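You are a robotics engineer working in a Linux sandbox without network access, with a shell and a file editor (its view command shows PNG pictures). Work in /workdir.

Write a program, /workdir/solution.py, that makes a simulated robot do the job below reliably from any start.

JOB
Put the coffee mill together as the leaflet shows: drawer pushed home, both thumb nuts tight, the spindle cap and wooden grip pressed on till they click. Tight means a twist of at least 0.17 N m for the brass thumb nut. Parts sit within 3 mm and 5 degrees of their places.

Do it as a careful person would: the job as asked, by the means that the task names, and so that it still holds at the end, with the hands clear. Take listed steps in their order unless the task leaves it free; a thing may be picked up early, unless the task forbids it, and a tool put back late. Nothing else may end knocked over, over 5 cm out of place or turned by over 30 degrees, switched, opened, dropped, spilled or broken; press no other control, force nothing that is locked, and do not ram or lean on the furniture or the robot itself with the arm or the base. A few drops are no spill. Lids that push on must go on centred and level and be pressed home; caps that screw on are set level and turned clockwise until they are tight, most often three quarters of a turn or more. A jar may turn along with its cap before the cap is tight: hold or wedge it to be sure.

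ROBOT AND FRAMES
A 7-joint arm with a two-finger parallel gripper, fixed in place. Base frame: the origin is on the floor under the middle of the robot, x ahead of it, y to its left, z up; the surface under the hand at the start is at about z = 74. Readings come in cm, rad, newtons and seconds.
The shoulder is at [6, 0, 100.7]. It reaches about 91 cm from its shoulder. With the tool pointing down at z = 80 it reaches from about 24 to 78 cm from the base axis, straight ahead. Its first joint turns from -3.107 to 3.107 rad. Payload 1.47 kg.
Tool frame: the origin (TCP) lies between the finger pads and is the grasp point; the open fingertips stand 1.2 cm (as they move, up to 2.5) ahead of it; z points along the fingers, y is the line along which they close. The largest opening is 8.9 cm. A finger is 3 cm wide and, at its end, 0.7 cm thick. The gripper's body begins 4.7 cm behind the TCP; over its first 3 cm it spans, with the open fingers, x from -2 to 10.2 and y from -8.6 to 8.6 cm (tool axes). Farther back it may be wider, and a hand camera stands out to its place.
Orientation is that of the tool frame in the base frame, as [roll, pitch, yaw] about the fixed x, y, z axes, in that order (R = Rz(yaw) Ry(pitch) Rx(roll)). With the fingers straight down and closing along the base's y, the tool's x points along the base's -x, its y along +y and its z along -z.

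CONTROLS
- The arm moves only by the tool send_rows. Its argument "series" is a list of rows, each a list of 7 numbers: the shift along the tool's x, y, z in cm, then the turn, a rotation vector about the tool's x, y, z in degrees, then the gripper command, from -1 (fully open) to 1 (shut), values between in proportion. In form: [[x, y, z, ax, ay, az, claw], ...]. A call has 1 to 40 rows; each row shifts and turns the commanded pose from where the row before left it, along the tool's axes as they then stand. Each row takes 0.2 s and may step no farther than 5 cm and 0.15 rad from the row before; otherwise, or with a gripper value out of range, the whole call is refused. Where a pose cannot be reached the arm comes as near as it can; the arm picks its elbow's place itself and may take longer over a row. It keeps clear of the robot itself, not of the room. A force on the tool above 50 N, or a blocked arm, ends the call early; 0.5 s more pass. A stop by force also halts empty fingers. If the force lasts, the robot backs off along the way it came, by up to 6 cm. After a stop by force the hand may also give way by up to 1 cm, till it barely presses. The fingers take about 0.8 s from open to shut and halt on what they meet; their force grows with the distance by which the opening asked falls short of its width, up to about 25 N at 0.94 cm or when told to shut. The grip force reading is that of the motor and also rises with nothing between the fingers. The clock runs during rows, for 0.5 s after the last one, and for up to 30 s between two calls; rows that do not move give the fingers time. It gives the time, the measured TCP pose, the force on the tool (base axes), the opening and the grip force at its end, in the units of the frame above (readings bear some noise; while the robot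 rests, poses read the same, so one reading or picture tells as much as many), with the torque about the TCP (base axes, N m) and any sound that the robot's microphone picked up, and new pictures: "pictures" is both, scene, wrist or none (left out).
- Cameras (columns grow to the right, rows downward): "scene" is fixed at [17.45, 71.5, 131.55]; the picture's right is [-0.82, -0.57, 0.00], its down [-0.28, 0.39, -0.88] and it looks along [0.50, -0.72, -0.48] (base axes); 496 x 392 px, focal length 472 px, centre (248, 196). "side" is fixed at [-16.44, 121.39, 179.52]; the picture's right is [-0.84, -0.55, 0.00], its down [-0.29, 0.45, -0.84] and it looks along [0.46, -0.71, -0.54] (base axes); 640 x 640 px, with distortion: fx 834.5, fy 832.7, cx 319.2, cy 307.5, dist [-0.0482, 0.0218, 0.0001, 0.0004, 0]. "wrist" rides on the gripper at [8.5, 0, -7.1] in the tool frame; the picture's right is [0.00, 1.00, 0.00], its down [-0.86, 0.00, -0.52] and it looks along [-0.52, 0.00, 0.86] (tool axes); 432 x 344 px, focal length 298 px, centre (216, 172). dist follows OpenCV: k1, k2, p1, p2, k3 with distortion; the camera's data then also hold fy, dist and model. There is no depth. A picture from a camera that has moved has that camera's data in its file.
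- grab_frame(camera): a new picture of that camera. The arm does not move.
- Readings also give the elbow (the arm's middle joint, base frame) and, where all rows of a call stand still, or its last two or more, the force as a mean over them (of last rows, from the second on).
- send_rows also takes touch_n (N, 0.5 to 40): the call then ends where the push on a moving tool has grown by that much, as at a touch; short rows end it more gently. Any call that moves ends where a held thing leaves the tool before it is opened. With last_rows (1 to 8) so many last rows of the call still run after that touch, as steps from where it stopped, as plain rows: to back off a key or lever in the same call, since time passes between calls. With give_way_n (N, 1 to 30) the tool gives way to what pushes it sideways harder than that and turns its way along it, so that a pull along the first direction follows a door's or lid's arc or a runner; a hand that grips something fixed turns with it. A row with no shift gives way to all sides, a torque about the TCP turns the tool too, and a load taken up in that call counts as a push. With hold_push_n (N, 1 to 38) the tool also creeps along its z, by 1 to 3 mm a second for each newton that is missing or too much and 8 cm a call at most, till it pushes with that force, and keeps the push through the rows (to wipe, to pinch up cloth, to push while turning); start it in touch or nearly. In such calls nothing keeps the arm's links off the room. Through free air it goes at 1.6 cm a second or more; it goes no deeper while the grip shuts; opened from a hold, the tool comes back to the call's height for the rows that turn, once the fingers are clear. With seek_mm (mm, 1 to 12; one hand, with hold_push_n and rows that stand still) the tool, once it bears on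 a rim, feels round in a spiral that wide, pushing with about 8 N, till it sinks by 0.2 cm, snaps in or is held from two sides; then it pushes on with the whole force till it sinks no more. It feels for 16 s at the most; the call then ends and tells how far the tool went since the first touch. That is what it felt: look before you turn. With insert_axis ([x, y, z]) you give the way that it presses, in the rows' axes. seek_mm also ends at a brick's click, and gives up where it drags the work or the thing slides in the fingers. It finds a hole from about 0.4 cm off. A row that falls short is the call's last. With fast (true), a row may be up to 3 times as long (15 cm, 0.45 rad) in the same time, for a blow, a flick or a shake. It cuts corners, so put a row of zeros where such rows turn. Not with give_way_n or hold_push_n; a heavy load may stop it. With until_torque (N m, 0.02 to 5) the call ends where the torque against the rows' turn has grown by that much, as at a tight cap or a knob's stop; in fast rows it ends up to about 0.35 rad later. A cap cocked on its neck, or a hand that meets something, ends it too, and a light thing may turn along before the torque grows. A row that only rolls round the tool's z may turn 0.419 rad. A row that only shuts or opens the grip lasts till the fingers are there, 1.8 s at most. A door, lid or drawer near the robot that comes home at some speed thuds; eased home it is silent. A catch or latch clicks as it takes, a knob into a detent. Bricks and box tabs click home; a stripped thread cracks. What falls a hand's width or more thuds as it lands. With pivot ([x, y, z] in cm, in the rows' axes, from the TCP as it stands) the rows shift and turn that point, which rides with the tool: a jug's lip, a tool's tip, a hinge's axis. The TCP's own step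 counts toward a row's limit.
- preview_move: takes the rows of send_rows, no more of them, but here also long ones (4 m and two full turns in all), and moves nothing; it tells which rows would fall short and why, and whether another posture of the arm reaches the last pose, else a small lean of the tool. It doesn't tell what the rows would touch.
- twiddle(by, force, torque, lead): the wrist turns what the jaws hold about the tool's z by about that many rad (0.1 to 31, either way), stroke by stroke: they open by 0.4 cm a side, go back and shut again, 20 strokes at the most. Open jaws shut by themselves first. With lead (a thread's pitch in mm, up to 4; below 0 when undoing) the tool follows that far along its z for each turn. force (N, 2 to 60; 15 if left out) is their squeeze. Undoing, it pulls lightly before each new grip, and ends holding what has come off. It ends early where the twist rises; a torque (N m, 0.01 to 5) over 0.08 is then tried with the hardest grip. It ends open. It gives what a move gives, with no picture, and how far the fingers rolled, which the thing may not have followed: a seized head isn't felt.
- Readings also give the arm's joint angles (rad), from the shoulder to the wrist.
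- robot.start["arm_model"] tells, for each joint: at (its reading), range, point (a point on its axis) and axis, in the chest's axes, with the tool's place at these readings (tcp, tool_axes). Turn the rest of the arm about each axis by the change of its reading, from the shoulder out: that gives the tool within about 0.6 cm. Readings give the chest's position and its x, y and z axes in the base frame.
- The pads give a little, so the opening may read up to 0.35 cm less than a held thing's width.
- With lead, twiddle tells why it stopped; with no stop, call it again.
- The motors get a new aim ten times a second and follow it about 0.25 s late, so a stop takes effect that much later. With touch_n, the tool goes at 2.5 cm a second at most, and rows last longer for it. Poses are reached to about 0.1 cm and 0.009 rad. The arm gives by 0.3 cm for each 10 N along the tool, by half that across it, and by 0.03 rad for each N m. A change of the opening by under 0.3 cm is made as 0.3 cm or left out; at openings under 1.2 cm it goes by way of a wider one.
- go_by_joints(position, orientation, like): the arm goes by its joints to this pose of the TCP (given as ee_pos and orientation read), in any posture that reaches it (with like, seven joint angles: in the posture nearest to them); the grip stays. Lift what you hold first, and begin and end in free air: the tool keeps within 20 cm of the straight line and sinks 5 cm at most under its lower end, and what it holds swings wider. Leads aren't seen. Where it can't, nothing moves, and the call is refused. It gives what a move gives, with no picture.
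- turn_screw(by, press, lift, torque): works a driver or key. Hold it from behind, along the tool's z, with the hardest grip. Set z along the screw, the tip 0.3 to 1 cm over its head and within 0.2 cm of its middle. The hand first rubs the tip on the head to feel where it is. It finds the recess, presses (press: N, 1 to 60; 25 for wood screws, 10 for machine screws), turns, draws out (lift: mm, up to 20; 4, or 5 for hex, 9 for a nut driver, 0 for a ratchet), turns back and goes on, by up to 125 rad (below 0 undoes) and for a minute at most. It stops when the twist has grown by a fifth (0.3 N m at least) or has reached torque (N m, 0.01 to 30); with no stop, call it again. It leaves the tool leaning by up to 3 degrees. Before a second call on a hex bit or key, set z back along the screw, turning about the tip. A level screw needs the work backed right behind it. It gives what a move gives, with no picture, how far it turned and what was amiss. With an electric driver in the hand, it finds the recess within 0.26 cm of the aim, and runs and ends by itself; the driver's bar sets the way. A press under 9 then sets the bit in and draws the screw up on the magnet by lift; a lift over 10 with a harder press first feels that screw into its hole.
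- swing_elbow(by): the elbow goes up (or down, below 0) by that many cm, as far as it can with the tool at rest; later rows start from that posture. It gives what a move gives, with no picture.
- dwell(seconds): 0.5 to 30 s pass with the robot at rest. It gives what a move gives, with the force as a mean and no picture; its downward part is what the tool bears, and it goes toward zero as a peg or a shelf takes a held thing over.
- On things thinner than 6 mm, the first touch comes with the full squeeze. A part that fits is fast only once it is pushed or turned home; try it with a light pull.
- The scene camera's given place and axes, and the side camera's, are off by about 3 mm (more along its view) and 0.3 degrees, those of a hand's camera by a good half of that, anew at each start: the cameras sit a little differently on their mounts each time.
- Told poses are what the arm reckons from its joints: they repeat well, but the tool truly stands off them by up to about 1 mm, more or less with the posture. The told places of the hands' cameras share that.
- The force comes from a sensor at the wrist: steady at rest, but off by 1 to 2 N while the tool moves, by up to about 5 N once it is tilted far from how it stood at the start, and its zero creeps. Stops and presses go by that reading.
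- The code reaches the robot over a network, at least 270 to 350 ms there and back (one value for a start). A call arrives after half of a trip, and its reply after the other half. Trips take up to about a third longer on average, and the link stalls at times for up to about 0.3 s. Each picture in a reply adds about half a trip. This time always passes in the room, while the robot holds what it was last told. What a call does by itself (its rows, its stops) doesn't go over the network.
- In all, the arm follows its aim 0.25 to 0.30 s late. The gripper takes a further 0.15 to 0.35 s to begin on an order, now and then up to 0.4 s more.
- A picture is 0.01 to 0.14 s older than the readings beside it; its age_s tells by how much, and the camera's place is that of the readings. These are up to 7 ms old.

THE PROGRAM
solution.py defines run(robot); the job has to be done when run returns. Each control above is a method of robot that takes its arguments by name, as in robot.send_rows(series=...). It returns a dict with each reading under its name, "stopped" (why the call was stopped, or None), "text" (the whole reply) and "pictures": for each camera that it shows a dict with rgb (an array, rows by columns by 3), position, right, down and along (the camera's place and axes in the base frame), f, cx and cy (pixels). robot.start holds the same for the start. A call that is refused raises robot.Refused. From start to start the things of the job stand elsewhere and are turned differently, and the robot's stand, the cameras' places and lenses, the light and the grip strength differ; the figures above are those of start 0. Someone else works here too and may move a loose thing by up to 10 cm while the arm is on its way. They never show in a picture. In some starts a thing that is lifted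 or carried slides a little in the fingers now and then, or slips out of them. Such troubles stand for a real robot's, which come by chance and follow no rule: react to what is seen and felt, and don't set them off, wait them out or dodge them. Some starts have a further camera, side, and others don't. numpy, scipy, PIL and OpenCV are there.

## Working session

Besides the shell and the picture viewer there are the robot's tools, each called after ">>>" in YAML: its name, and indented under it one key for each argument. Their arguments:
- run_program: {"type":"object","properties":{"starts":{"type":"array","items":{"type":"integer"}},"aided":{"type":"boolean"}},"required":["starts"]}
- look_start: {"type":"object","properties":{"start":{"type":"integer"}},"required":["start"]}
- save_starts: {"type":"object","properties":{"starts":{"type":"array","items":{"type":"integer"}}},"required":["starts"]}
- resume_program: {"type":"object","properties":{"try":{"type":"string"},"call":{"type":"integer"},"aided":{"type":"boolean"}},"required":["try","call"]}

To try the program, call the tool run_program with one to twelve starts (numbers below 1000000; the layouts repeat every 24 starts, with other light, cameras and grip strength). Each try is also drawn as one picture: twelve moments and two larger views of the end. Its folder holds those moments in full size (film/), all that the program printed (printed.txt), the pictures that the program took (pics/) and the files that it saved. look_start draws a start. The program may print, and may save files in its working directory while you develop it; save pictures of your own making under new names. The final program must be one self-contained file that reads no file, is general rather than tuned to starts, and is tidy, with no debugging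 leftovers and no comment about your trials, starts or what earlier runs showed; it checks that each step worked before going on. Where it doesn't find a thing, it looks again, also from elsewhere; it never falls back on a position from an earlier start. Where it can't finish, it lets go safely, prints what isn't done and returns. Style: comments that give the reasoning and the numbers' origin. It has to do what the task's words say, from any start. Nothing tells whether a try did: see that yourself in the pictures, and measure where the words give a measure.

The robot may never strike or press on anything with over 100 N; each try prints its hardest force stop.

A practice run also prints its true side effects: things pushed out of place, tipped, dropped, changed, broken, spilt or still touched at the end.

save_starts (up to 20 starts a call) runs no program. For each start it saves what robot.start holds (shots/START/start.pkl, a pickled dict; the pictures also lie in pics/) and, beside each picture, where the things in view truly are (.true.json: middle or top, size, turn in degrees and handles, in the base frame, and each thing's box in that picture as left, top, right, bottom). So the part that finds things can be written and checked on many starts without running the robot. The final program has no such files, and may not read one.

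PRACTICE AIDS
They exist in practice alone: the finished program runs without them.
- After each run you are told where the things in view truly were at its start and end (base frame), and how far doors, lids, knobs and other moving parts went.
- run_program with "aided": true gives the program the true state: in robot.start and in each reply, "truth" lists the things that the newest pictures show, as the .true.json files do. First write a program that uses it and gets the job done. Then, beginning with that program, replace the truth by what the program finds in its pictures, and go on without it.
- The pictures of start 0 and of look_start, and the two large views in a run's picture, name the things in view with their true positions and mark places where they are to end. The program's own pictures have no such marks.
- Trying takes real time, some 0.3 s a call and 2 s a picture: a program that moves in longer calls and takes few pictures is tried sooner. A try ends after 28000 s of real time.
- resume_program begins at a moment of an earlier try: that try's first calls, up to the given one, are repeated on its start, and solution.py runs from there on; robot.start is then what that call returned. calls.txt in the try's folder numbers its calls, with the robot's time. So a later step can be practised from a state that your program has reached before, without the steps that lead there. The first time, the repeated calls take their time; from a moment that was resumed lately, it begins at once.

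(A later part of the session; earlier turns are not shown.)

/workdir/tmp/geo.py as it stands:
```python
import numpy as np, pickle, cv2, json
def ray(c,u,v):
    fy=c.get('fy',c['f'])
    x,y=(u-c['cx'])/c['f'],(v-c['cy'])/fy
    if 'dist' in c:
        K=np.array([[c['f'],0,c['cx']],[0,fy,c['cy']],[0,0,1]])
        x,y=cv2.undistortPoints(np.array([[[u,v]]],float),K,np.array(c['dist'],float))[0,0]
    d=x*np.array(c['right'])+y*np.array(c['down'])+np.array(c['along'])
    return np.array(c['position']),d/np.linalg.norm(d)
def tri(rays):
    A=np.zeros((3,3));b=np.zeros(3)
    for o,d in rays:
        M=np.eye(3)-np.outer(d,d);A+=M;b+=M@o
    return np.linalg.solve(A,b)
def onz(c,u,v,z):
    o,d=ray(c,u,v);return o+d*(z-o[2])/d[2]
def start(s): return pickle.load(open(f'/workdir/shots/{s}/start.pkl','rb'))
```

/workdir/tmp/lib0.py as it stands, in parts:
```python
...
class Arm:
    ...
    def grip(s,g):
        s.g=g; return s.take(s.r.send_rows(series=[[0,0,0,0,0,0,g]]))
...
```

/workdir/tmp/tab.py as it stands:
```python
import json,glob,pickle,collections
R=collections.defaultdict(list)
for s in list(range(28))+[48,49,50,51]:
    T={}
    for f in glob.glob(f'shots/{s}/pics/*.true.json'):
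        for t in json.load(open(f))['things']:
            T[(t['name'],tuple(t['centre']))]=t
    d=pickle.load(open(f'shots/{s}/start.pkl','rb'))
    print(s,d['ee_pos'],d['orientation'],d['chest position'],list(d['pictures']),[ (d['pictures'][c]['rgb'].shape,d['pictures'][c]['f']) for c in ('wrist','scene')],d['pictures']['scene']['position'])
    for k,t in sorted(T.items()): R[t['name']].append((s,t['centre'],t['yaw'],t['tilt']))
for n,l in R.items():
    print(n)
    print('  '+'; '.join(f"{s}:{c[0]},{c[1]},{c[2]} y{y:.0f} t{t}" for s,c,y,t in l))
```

View /workdir/runs/003_start0/film.png

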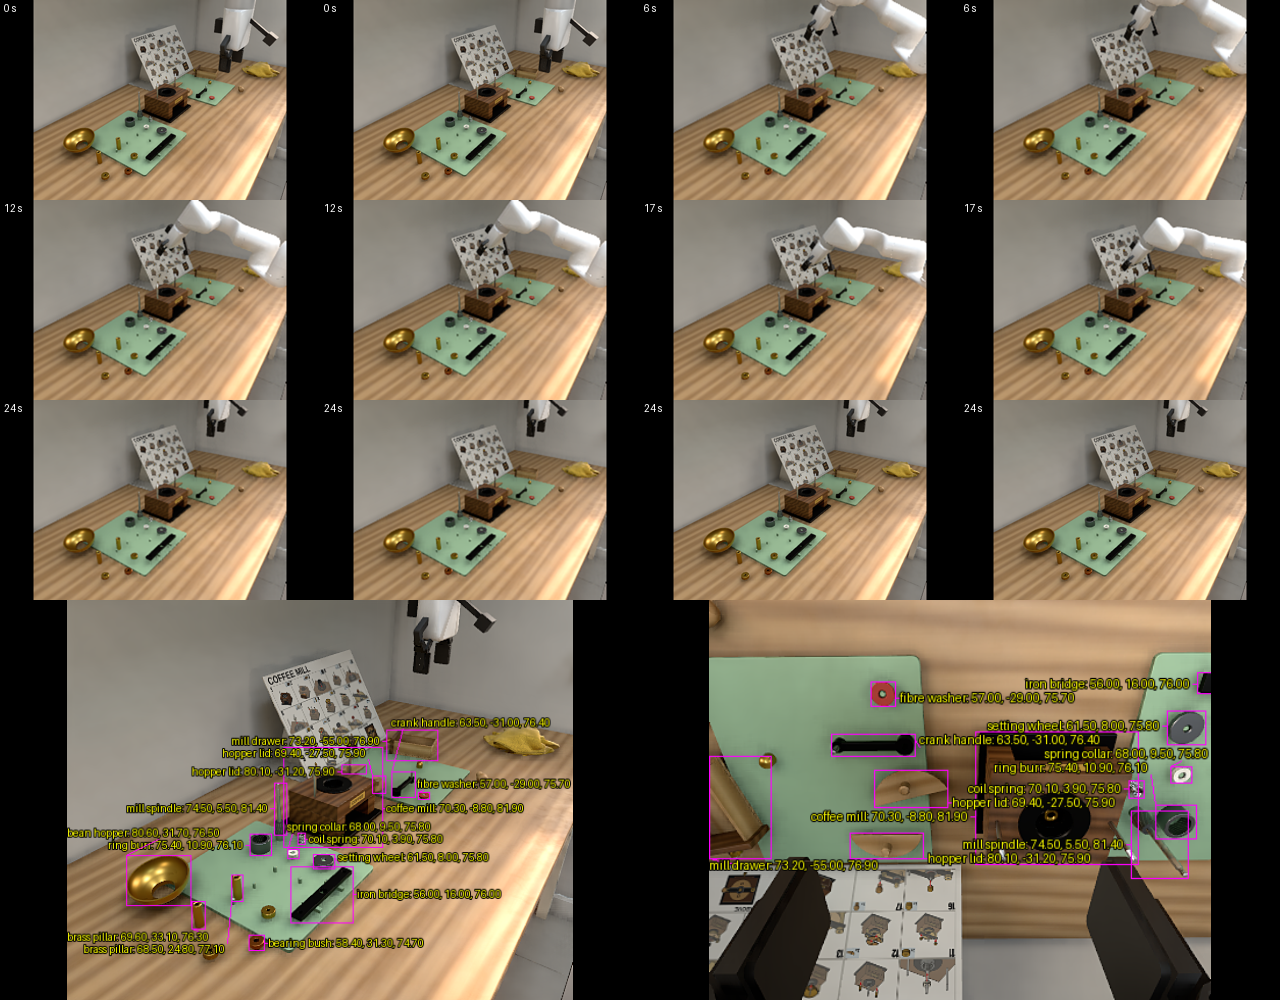

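```bash
cd /workdir; cat > tmp/mo.py <<'E'
import cv2,numpy as np,sys
# usage: mo.py out cols scale rot files...
out,cols,sc,rot=sys.argv[1],int(sys.argv[2]),float(sys.argv[3]),int(sys.argv[4])
ims=[]
for f in sys.argv[5:]:
    im=cv2.imread(f)
    if rot: im=cv2.rotate(im,cv2.ROTATE_180)
    im=cv2.resize(im,None,fx=sc,fy=sc,interpolation=cv2.INTER_CUBIC if sc>1 else cv2.INTER_AREA)
    cv2.putText(im,f.split('/')[-1][:-4],(3,14),0,0.5,(0,0,255),1)
    ims.append(im)
h=max(i.shape[0] for i in ims);w=max(i.shape[1] for i in ims)
ims=[cv2.copyMakeBorder(i,0,h-i.shape[0],0,w-i.shape[1],0) for i in ims]
while len(ims)%cols: ims.append(np.zeros_like(ims[0]))
cv2.imwrite(out,np.vstack([np.hstack(ims[i:i+cols]) for i in range(0,len(ims),cols)]))
E
cd runs/003_start0/pics; python3 ../../../tmp/mo.py ../../../tmp/z.png 2 2.2 1 005_wrist.png 012_wrist.png 018_wrist.png 023_wrist.png
```

```text
(no output)
```

View /workdir/tmp/z.png

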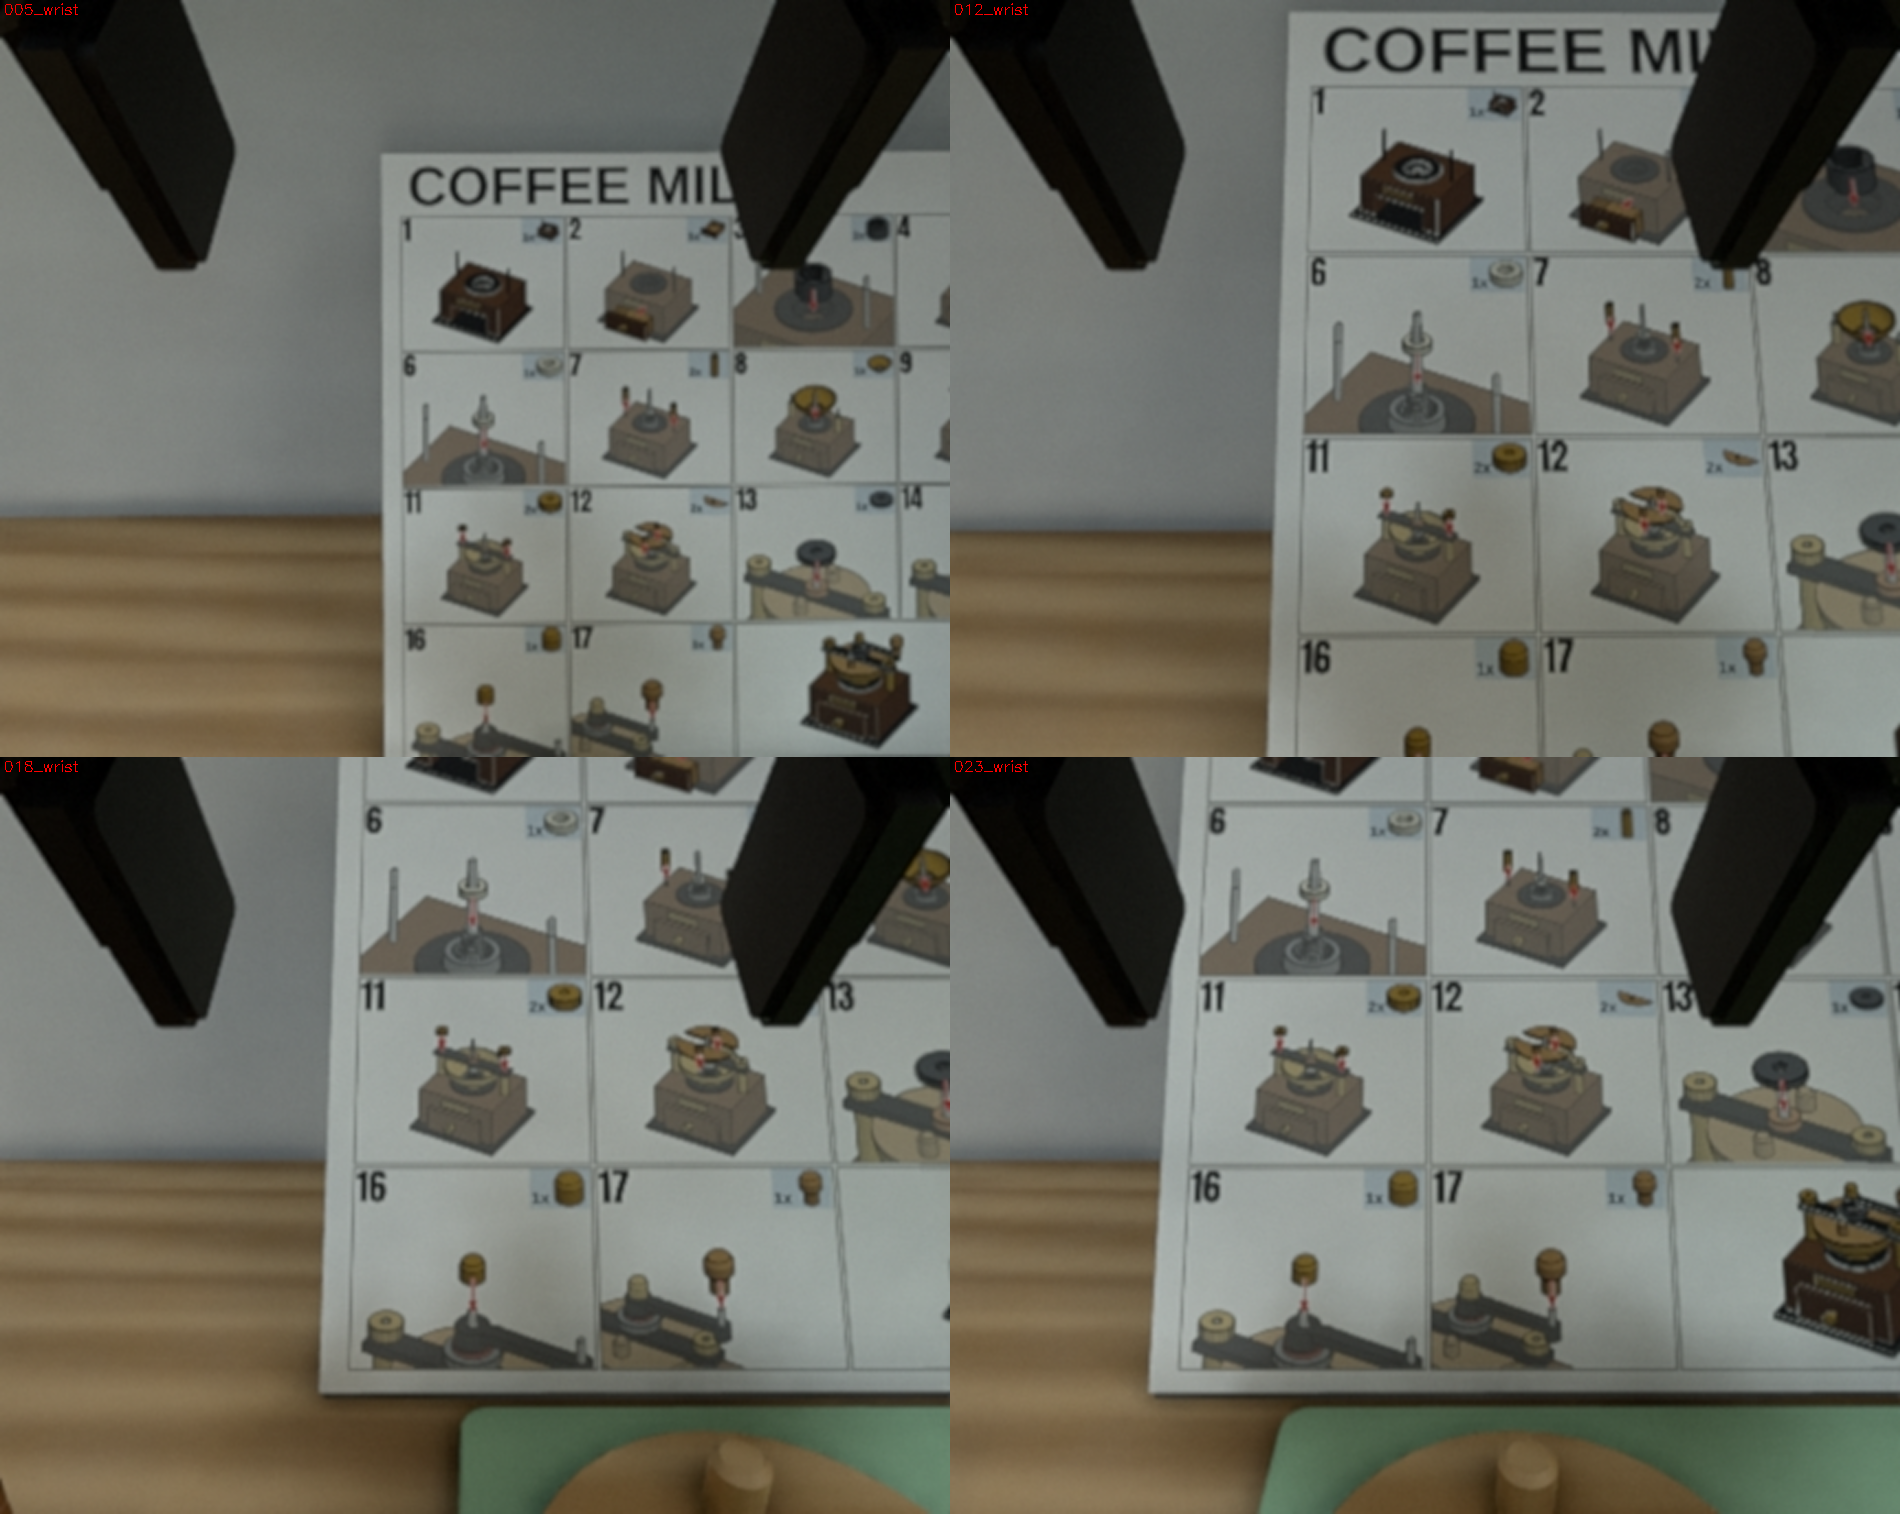

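```bash
cd /workdir
cat > tmp/kin.py <<'E'
import numpy as np, pickle
from scipy.spatial.transform import Rotation as Rot
np.set_printoptions(precision=3,suppress=True,linewidth=150)
def model(s):
    d=pickle.load(open(f'/workdir/shots/{s}/start.pkl','rb'));m=d['arm_model']
    return {k:np.array(v) for k,v in m.items()}
def fk(m,q,full=False):
    R=np.eye(3);t=np.zeros(3);P=[];A=[]
    for i in range(7):
        p=R@m['point'][i]+t;a=R@m['axis'][i];P.append(p);A.append(a)
        Q=Rot.from_rotvec(a/np.linalg.norm(a)*(q[i]-m['at'][i])).as_matrix()
        R=Q@R;t=Q@(t-p)+p
    return R@m['tcp']+t+[0,0,100.7],R@m['tool_axes'].T,np.array(P),np.array(A)
if __name__=='__main__':
    for s in (0,5):
        m=model(s)
        for x in fk(m,np.zeros(7)): print(x)
    for s in range(24): print(s,model(s)['at'])
E
python3 tmp/kin.py
```

```text
[ -4.116  -0.002 188.928]
[[-1.  0. -0.]
 [-0. -1. -0.]
 [-0. -0.  1.]]
[[ 6.     0.     0.   ]
 [ 6.     0.     0.   ]
 [ 5.997  0.002 29.303]
 [11.248  0.008 29.298]
 [ 3.489 -0.003 63.549]
 [ 3.489 -0.003 63.549]
 [-4.114  0.002 73.248]]
[[ 0.  0.  1.]
 [-0.  1.  0.]
 [-0. -0.  1.]
 [-0.  1. -0.]
 [-0.  0.  1.]
 [-0.  1.  0.]
 [-0. -0.  1.]]
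[ -4.096  -0.    188.938]
[[-1. -0.  0.]
 [ 0. -1. -0.]
 [ 0. -0.  1.]]
[[ 6.     0.     0.   ]
 [ 6.     0.     0.   ]
 [ 5.993 -0.    29.302]
 [11.247 -0.003 29.304]
 [ 3.5   -0.006 63.559]
 [ 3.5   -0.006 63.559]
 [-4.096 -0.002 73.258]]
[[ 0.  0.  1.]
 [-0.  1.  0.]
 [ 0. -0.  1.]
 [-0.  1.  0.]
 [ 0. -0.  1.]
 [-0.  1.  0.]
 [ 0. -0.  1.]]
0 [ 1.426 -0.867 -0.792  2.142 -0.577  1.671 -2.362]
1 [ 0.709 -0.172 -0.095  1.891 -0.017  1.422 -2.524]
2 [ 1.564 -0.543 -0.945  2.037 -0.436  1.457 -2.393]
3 [-0.624  0.022 -0.047  1.788 -0.     1.331  2.469]
4 [-1.623 -0.867  0.773  1.98   0.581  1.817  2.24 ]
5 [-0.695 -0.221  0.057  1.927  0.011  1.435  2.501]
6 [ 0.837 -0.094  0.021  1.767  0.002  1.469 -2.284]
7 [ 1.224 -0.986 -0.741  2.123 -0.618  1.808 -2.551]
8 [ 0.768 -0.309 -0.057  1.936 -0.017  1.513 -2.427]
9 [-0.631 -0.314 -0.049  1.893 -0.015  1.562  2.465]
10 [ 0.932 -0.011  0.017  1.872  0.001  1.283 -2.189]
11 [ 1.066 -0.594 -0.494  2.311 -0.274  1.374 -2.442]
12 [ 1.452 -0.71  -0.945  2.025 -0.556  1.581 -2.506]
13 [-0.558 -0.094  0.037  1.908  0.003  1.327  2.619]
14 [ 0.552 -0.09   0.     1.916  0.     1.316 -2.59 ]
15 [ 0.966 -0.292 -0.353  2.047 -0.101  1.372 -2.496]
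16 [ 1.192 -0.622 -0.595  2.08  -0.333  1.595 -2.463]
17 [ 0.731 -0.278  0.049  1.877  0.014  1.542 -2.363]
18 [-0.64  -0.    -0.006  1.648  0.     1.493  2.496]
19 [ 0.707 -0.209 -0.046  1.849 -0.01   1.501 -2.48 ]
20 [-0.898 -0.192  0.513  2.027  0.099  1.283  2.718]
21 [ 0.711 -0.217 -0.027  1.83  -0.006  1.529 -2.457]
22 [-1.549 -1.045  0.801  2.093  0.7    1.845  2.295]
23 [ 0.886  0.059  0.015  1.618 -0.001  1.464 -2.24 ]
```

```bash
cd /workdir; cat > tmp/a.py <<'E'
import cv2,numpy as np
from geo import *
def proj(c,P):
    d=np.array(P)-c['position'];z=d@c['along']
    return c['cx']+c['f']*(d@c['right'])/z,c['cy']+c['f']*(d@c['down'])/z
ims=[]
for s in range(24):
    im=cv2.imread(f'../shots/{s}/pics/000_wrist.png');cv2.putText(im,str(s),(5,25),0,1,(0,0,255),2);ims.append(im)
cv2.imwrite('z.png',cv2.resize(np.vstack([np.hstack(ims[i*6:i*6+6]) for i in range(4)]),None,fx=.75,fy=.75,interpolation=cv2.INTER_AREA))
E
cd tmp; python3 a.py
```

```text
(no output)
```

View /workdir/tmp/z.png

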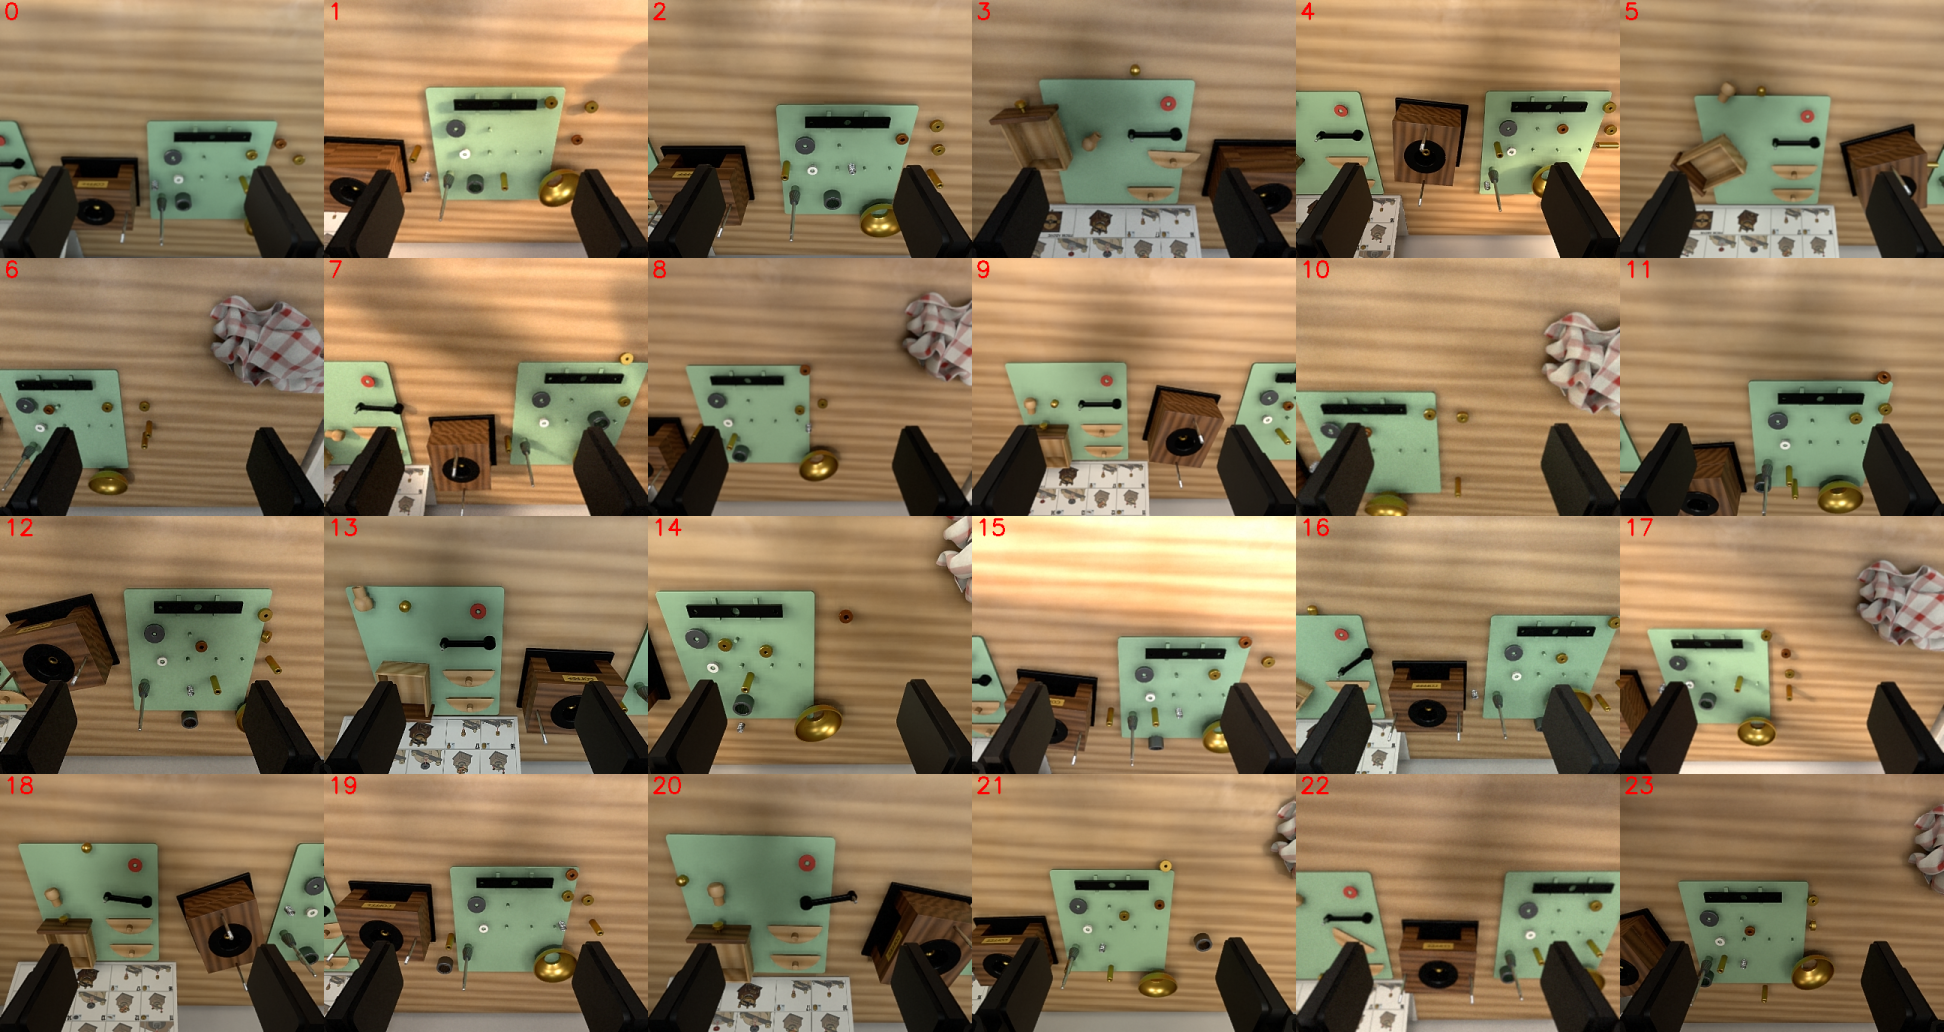

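```bash
cd /workdir; cat > tmp/lib0.py <<'E'
import numpy as np, cv2, pickle, json
from scipy.spatial.transform import Rotation as Rot
np.set_printoptions(precision=2,suppress=True,linewidth=170)
CAM_P=np.array([8.5,0,-7.1]); 
CAM_R=np.array([[0,1,0],[-0.856,0,-0.517],[-0.517,0,0.856]]).T
def rz(a): return Rot.from_euler('z',a,degrees=True).as_matrix()
def ry(a): return Rot.from_euler('y',a,degrees=True).as_matrix()
def rx(a): return Rot.from_euler('x',a,degrees=True).as_matrix()
def down(yaw=0,pitch=0):
    "camera side toward azimuth yaw; pitch>0 tilts the fingers toward the camera side"
    return rz(yaw)@ry(-pitch)@np.diag([1.,-1,-1])
def rodr(v): return cv2.Rodrigues(np.asarray(v,float))[0]
def logr(R): return Rot.from_matrix(R).as_rotvec()
class Arm:
    def __init__(s,robot):
        s.r=robot; s.take(robot.start); s.g=-1; s.n=0
        s.m={k:np.array(v) for k,v in pickle.load(open('/workdir/shots/0/start.pkl','rb'))['arm_model'].items()} if 'arm_model' not in robot.start else {k:np.array(v) for k,v in robot.start['arm_model'].items()}
    def fk(s,q):
        m=s.m;R=np.eye(3);t=np.zeros(3);P=[];A=[]
        for i in range(7):
            p=R@m['point'][i]+t;a=R@m['axis'][i];P.append(p);A.append(a)
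            Q=rodr(a/np.linalg.norm(a)*(q[i]-m['at'][i]))
            R=Q@R;t=Q@(t-p)+p
        x=R@m['tcp']+t;P=np.array(P);A=np.array(A)
        return x+[0,0,100.7],R@m['tool_axes'].T,np.vstack([np.cross(A,x-P).T/30,A.T])
    def ik(s,p,R):
        az=np.arctan2(p[1],p[0]-6); q=np.array([az,0.4,0,1.5,0,1.2,0.])
        x,Q,J=s.fk(q); q[6]=(np.arctan2((Q.T@R)[1,0],(Q.T@R)[0,0]))
        for i in range(100):
            x,Q,J=s.fk(q); e=np.r_[(p-x)/30,logr(R@Q.T)]
            if np.linalg.norm(e)<1e-4: break
            J[:,2]=0
            d=J.T@np.linalg.solve(J@J.T+1e-3*np.eye(6),e); q=q+d/max(1,np.abs(d).max()/0.3)
        q[6]=(q[6]+np.pi)%(2*np.pi)-np.pi
        return q,np.linalg.norm(e)<3e-3 and (q>s.m['range'][:,0]).all() and (q<s.m['range'][:,1]).all()
    def take(s,o):
        s.o=o; s.p=np.array(o['ee_pos'],float); s.R=Rot.from_euler('xyz',o['orientation']).as_matrix(); s.q=np.array(o['joint angles']); return o
    def rows(s,wps,step=4.0,turn=0.13):
        rows=[];p,R=s.p,s.R
        for (q,Q) in wps:
            q=np.array(q,float); Q=R if Q is None else Q
            rv=Rot.from_matrix(R.T@Q).as_rotvec()
            n=max(1,int(np.ceil(max(np.linalg.norm(q-p)/step,np.linalg.norm(rv)/turn))))
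            d=(q-p)/n; dR=Rot.from_rotvec(rv/n).as_matrix()
            for i in range(n):
                rows.append([*(R.T@d),*np.degrees(rv/n),s.g]); R=R@dR
            p=q
        return [[float(x) for x in r] for r in rows]
    def go(s,p,R=None,step=4.0,turn=0.13,**k):
        rows=s.rows([(p,R)],step,turn)
        while rows:
            o=s.take(s.r.send_rows(series=rows[:40],**k)); rows=rows[40:]
            if o['stopped']: print('STOP',o['stopped']); break
        if 'out of reach' in o['text']: print('SHORT',p,s.p)
        return o
    def jump(s,p,R):
        q,ok=s.ik(np.array(p,float),R)
        if not ok: print('no ik',p); return None
        return s.take(s.r.go_by_joints(position=[float(x) for x in p],orientation=[float(x) for x in Rot.from_matrix(R).as_euler('xyz')],like=[float(x) for x in q]))
    def grip(s,g):
        s.g=g; return s.take(s.r.send_rows(series=[[0,0,0,0,0,0,g]]))
    def look(s,name=None,cam='wrist'):
        o=s.r.grab_frame(camera=cam)
        if name:
            c=o['pictures'][cam]; c['truth']=o.get('truth'); c['p']=s.p; c['R']=s.R; c['opening']=s.o['opening']
            pickle.dump(c,open(name+'.pkl','wb')); cv2.imwrite(name+'.png',c['rgb'][...,::-1])
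        return o
    def viewpose(s,target,dist,R):
        a=R@CAM_R[:,2]; c=np.array(target)-dist*a
        return c-R@CAM_P
    def show(s,t=''):
        o=s.o; print(t,'t',o['t'],'p',s.p,'rpy',np.degrees(o['orientation']),'F',o['contact_force'],'M',o['moment'],'open',o['opening'],o['gripper_force'],'q',s.q,o['stopped'] or '', [l for l in o['text'].split('\n') if not l.startswith(('t:','ee_','orient','contact','moment','opening','gripper_f','joint','elbow','chest'))])
E
cat tmp/lib0.py > solution.py; cat >> solution.py <<'E'
def run(robot):
    A=Arm(robot)
    T=robot.start['truth']; print(type(T)); 
    T=T if isinstance(T,list) else T['things']
    A.jump([45,0,108],down(0,31)); A.show('jump')
    k=0
    for x in (55,72):
        for y in (40,20,0,-20,-40,-55) if x==55 else (-50,-35,-15,5,25,40):
            R=down(0,31);p=A.viewpose([x,y,74],34,R)
            A.go(p,R);A.show('survey');A.look(f'sv{k:02d}');k+=1
    for i,t in enumerate(T):
        c=np.array(t['centre']); big=max(t['size'])>9
        for j,(yaw,pitch,d) in enumerate([(0,31,24 if big else 15.5),(0,75,24 if big else 16)]):
            R=down(yaw,pitch)
            if j==1: R=down(180,-5+20); 
            if t['name'] in('coffee mill',): d=27
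            p=A.viewpose(c,d,R)
            if j==1:
                R=down(150,10); p=A.viewpose(c,d,R)
            if not A.ik(p,R)[1]: print('skip',t['name'],j); continue
            A.go([A.p[0],A.p[1],99]) if A.p[2]<99 else None
            hi=p.copy();hi[2]=max(hi[2],99)
            if not A.jump(hi,R): continue
            A.go(p,R,touch_n=None) if False else A.go(p,R)
            A.show(t['name']);A.look(f"c{i:02d}_{j}_{t['name'].replace(' ','_')}")
E
```

```text
(no output)
```

>>> run_program:
  starts: [13]
  aided: true

```text
start 13: the program ran to its end; ended at 223 s after 118 calls; force stops 1, the hardest at 50 N; side effects: none; picture: runs/004_start13/film.png
truly, at the start (base frame, cm): coffee mill middle [68.6, -6.4, 81.9], turned -93.0 degrees; ring burr middle [73.3, 16.7, 76.1], turned 145.0 degrees; mill spindle middle [69.5, 10.5, 81.4], turned -90.0 degrees; coil spring middle [61.9, 26.2, 75.8], turned 46.0 degrees; spring collar middle [63.0, 14.5, 75.8], turned -90.0 degrees; bean hopper middle [72.3, 27.8, 76.9], turned -90.0 degrees; brass pillar middle [70.6, 38.7, 76.3], turned 28.0 degrees; hopper lid middle [75.1, -26.2, 75.9], turned -90.0 degrees; brass pillar middle [73.3, 6.6, 76.3], turned 100.0 degrees; hopper lid middle [67.3, -26.2, 75.9], turned -90.0 degrees; iron bridge middle [51.0, 21.0, 76.0], turned -90.0 degrees; bearing bush middle [57.0, 20.0, 75.5], turned -90.0 degrees; setting wheel middle [56.5, 13.0, 75.8], turned -90.0 degrees; fibre washer middle [52.0, -24.0, 75.7], turned -90.0 degrees; crank handle middle [58.5, -26.0, 76.4], turned -90.0 degrees; mill drawer middle [70.7, -39.4, 77.2], turned 85.0 degrees
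truly, at the end (base frame, cm): coffee mill middle [68.7, -6.4, 81.9], turned -93.0 degrees; ring burr middle [73.3, 16.7, 76.1], turned 145.0 degrees; mill spindle middle [69.5, 10.5, 81.4], turned -90.0 degrees; coil spring middle [61.9, 26.2, 75.8], turned 46.0 degrees; spring collar middle [63.0, 14.5, 75.8], turned -90.0 degrees; bean hopper middle [72.3, 27.8, 76.9], turned -90.0 degrees; brass pillar middle [70.6, 38.7, 76.3], turned 28.0 degrees; hopper lid middle [75.1, -26.2, 75.9], turned -90.0 degrees; brass pillar middle [73.3, 6.6, 76.3], turned 100.0 degrees; hopper lid middle [67.3, -26.2, 75.9], turned -90.0 degrees; iron bridge middle [51.0, 21.0, 76.0], turned -90.0 degrees; bearing bush middle [57.0, 20.0, 75.5], turned -90.0 degrees; setting wheel middle [56.5, 13.0, 75.8], turned -90.0 degrees; fibre washer middle [52.0, -24.0, 75.7], turned -90.0 degrees; crank handle middle [58.5, -26.0, 76.4], turned -90.0 degrees; mill drawer middle [70.7, -39.4, 77.2], turned 85.0 degrees
the commanded pose is now the measured one ['stops so far: 1, the hardest at 50 N', 'stopped in row 5: the force on the tool passed its limit at 50 N (the readings are from after the stop); the commanded pose is now the measured one']
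skip brass pillar 1
hopper lid t 146.4 p [ 63.73 -26.13  89.51] rpy [179.97 -30.88   0.  ] F [-0.5, 0.1, -0.4] M [-0.02, -0.07, 0.0] open 8.89 0.0 q [-0.51  0.37  0.07  1.95  0.57  0.38 -0.94]  ['stops so far: 1, the hardest at 50 N']
no ik [ 65.99 -25.44  99.  ]
iron bridge t 155.2 p [47.45 21.02 89.55] rpy [179.97 -31.     0.  ] F [0.1, 0.5, 0.1] M [-0.07, 0.04, -0.04] open 8.89 0.0 q [ 0.38 -0.12  0.1   2.55 -0.83  0.31  1.22]  ['stops so far: 1, the hardest at 50 N']
iron bridge t 163.6 p [49.7  21.72 89.85] rpy [-179.91   -9.8   150.  ] F [-0.3, 0.5, 0.4] M [-0.08, -0.05, 0.0] open 8.89 0.1 q [ 0.46  0.21 -0.06  1.97  0.17  1.07 -2.31]  ['stops so far: 1, the hardest at 50 N']
bearing bush t 173.4 p [53.4  20.06 80.62] rpy [179.91 -31.     0.11] F [-0.2, 0.4, -0.4] M [-0.05, -0.04, -0.03] open 8.89 0.0 q [ 0.48  0.28 -0.15  2.32 -1.35  0.14  1.66]  ['stops so far: 1, the hardest at 50 N']
bearing bush t 184.2 p [58.23 19.32 82.02] rpy [180.02  -9.97 150.11] F [-0.2, 0.6, 0.7] M [-0.09, -0.04, 0.01] open 8.89 0.0 q [ 0.26  0.55  0.06  1.72  0.12  1.   -2.38]  ['stops so far: 1, the hardest at 50 N']
setting wheel t 193.5 p [52.97 12.94 80.87] rpy [180.02 -31.     0.17] F [-0.3, 0.1, -0.3] M [-0.02, -0.04, -0.01] open 8.89 0.0 q [ 0.2   0.22 -0.04  2.39 -1.59  0.07  1.72]  ['stops so far: 1, the hardest at 50 N']
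setting wheel t 202.8 p [57.67 12.23 82.26] rpy [-179.97  -10.14  149.71] F [0.3, 0.7, 0.3] M [-0.09, 0.04, 0.01] open 8.89 0.1 q [ 0.17  0.47  0.02  1.82  0.13  0.99 -2.5 ]  ['stops so far: 1, the hardest at 50 N']
fibre washer t 210.2 p [ 48.32 -23.99  80.67] rpy [179.91 -30.77  -0.11] F [0.0, 0.2, -0.6] M [-0.02, -0.02, -0.01] open 8.89 0.0 q [-0.46  0.21 -0.03  2.4   1.38  0.25 -1.8 ]  ['stops so far: 1, the hardest at 50 N']
skip fibre washer 1
crank handle t 215.9 p [ 54.96 -26.06  89.89] rpy [179.97 -31.11   0.  ] F [-0.2, 0.0, -0.3] M [-0.01, -0.02, 0.0] open 8.89 0.1 q [-0.53  0.15  0.02  2.23  0.76  0.38 -1.17]  ['stops so far: 1, the hardest at 50 N']
skip crank handle 1
mill drawer t 222.1 p [ 67.13 -39.42  90.92] rpy [179.91 -31.11   0.  ] F [-0.1, -0.3, -0.4] M [0.03, -0.04, 0.02] open 8.89 0.0 q [-0.66  0.67  0.04  1.44  0.49  0.65 -0.98]  ['stops so far: 1, the hardest at 50 N']
skip mill drawer 1
```

```bash
cd /workdir/runs/004_start13; ls; grep -n STOP -A1 printed.txt | cut -c1-200; python3 ../../tmp/mo.py ../../tmp/z.png 4 1.1 0 sv*.png;  python3 ../../tmp/mo.py ../../tmp/z2.png 5 0.92 0 c*.png
```

```text
c00_0_coffee_mill.pkl
c00_0_coffee_mill.png
c00_1_coffee_mill.pkl
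c00_1_coffee_mill.png
c01_0_ring_burr.pkl
c01_0_ring_burr.png
c02_0_mill_spindle.pkl
c02_0_mill_spindle.png
c02_1_mill_spindle.pkl
c02_1_mill_spindle.png
c03_0_coil_spring.pkl
c03_0_coil_spring.png
c03_1_coil_spring.pkl
c03_1_coil_spring.png
c04_0_spring_collar.pkl
c04_0_spring_collar.png
c04_1_spring_collar.pkl
c04_1_spring_collar.png
c05_0_bean_hopper.pkl
c05_0_bean_hopper.png
c06_0_brass_pillar.pkl
c06_0_brass_pillar.png
c07_0_hopper_lid.pkl
c07_0_hopper_lid.png
c08_0_brass_pillar.pkl
c08_0_brass_pillar.png
c09_0_hopper_lid.pkl
c09_0_hopper_lid.png
c10_0_iron_bridge.pkl
c10_0_iron_bridge.png
c10_1_iron_bridge.pkl
c10_1_iron_bridge.png
c11_0_bearing_bush.pkl
c11_0_bearing_bush.png
c11_1_bearing_bush.pkl
c11_1_bearing_bush.png
c12_0_setting_wheel.pkl
c12_0_setting_wheel.png
c12_1_setting_wheel.pkl
c12_1_setting_wheel.png
c13_0_fibre_washer.pkl
c13_0_fibre_washer.png
c14_0_crank_handle.pkl
c14_0_crank_handle.png
c15_0_mill_drawer.pkl
c15_0_mill_drawer.png
calls.txt
film
film.png
pics
printed.txt
solution.py
sv00.pkl
sv00.png
sv01.pkl
sv01.png
sv02.pkl
sv02.png
sv03.pkl
sv03.png
sv04.pkl
sv04.png
sv05.pkl
sv05.png
sv06.pkl
sv06.png
sv07.pkl
sv07.png
sv08.pkl
sv08.png
sv09.pkl
sv09.png
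sv10.pkl
sv10.png
sv11.pkl
sv11.png
31:STOP stopped in row 5: the force on the tool passed its limit at 50 N (the readings are from after the stop); the commanded pose is now the measured one
32-brass pillar t 139.3 p [69.71  6.76 83.53] rpy [179.62 -31.     0.29] F [-1.5, 1.0, 1.5] M [-0.21, -0.11, -0.09] open 8.89 0.1 q [ 0.2   0.5  -0.11  2.02 -0.16  0.09  0.27] stopped in row 5: the fo
```

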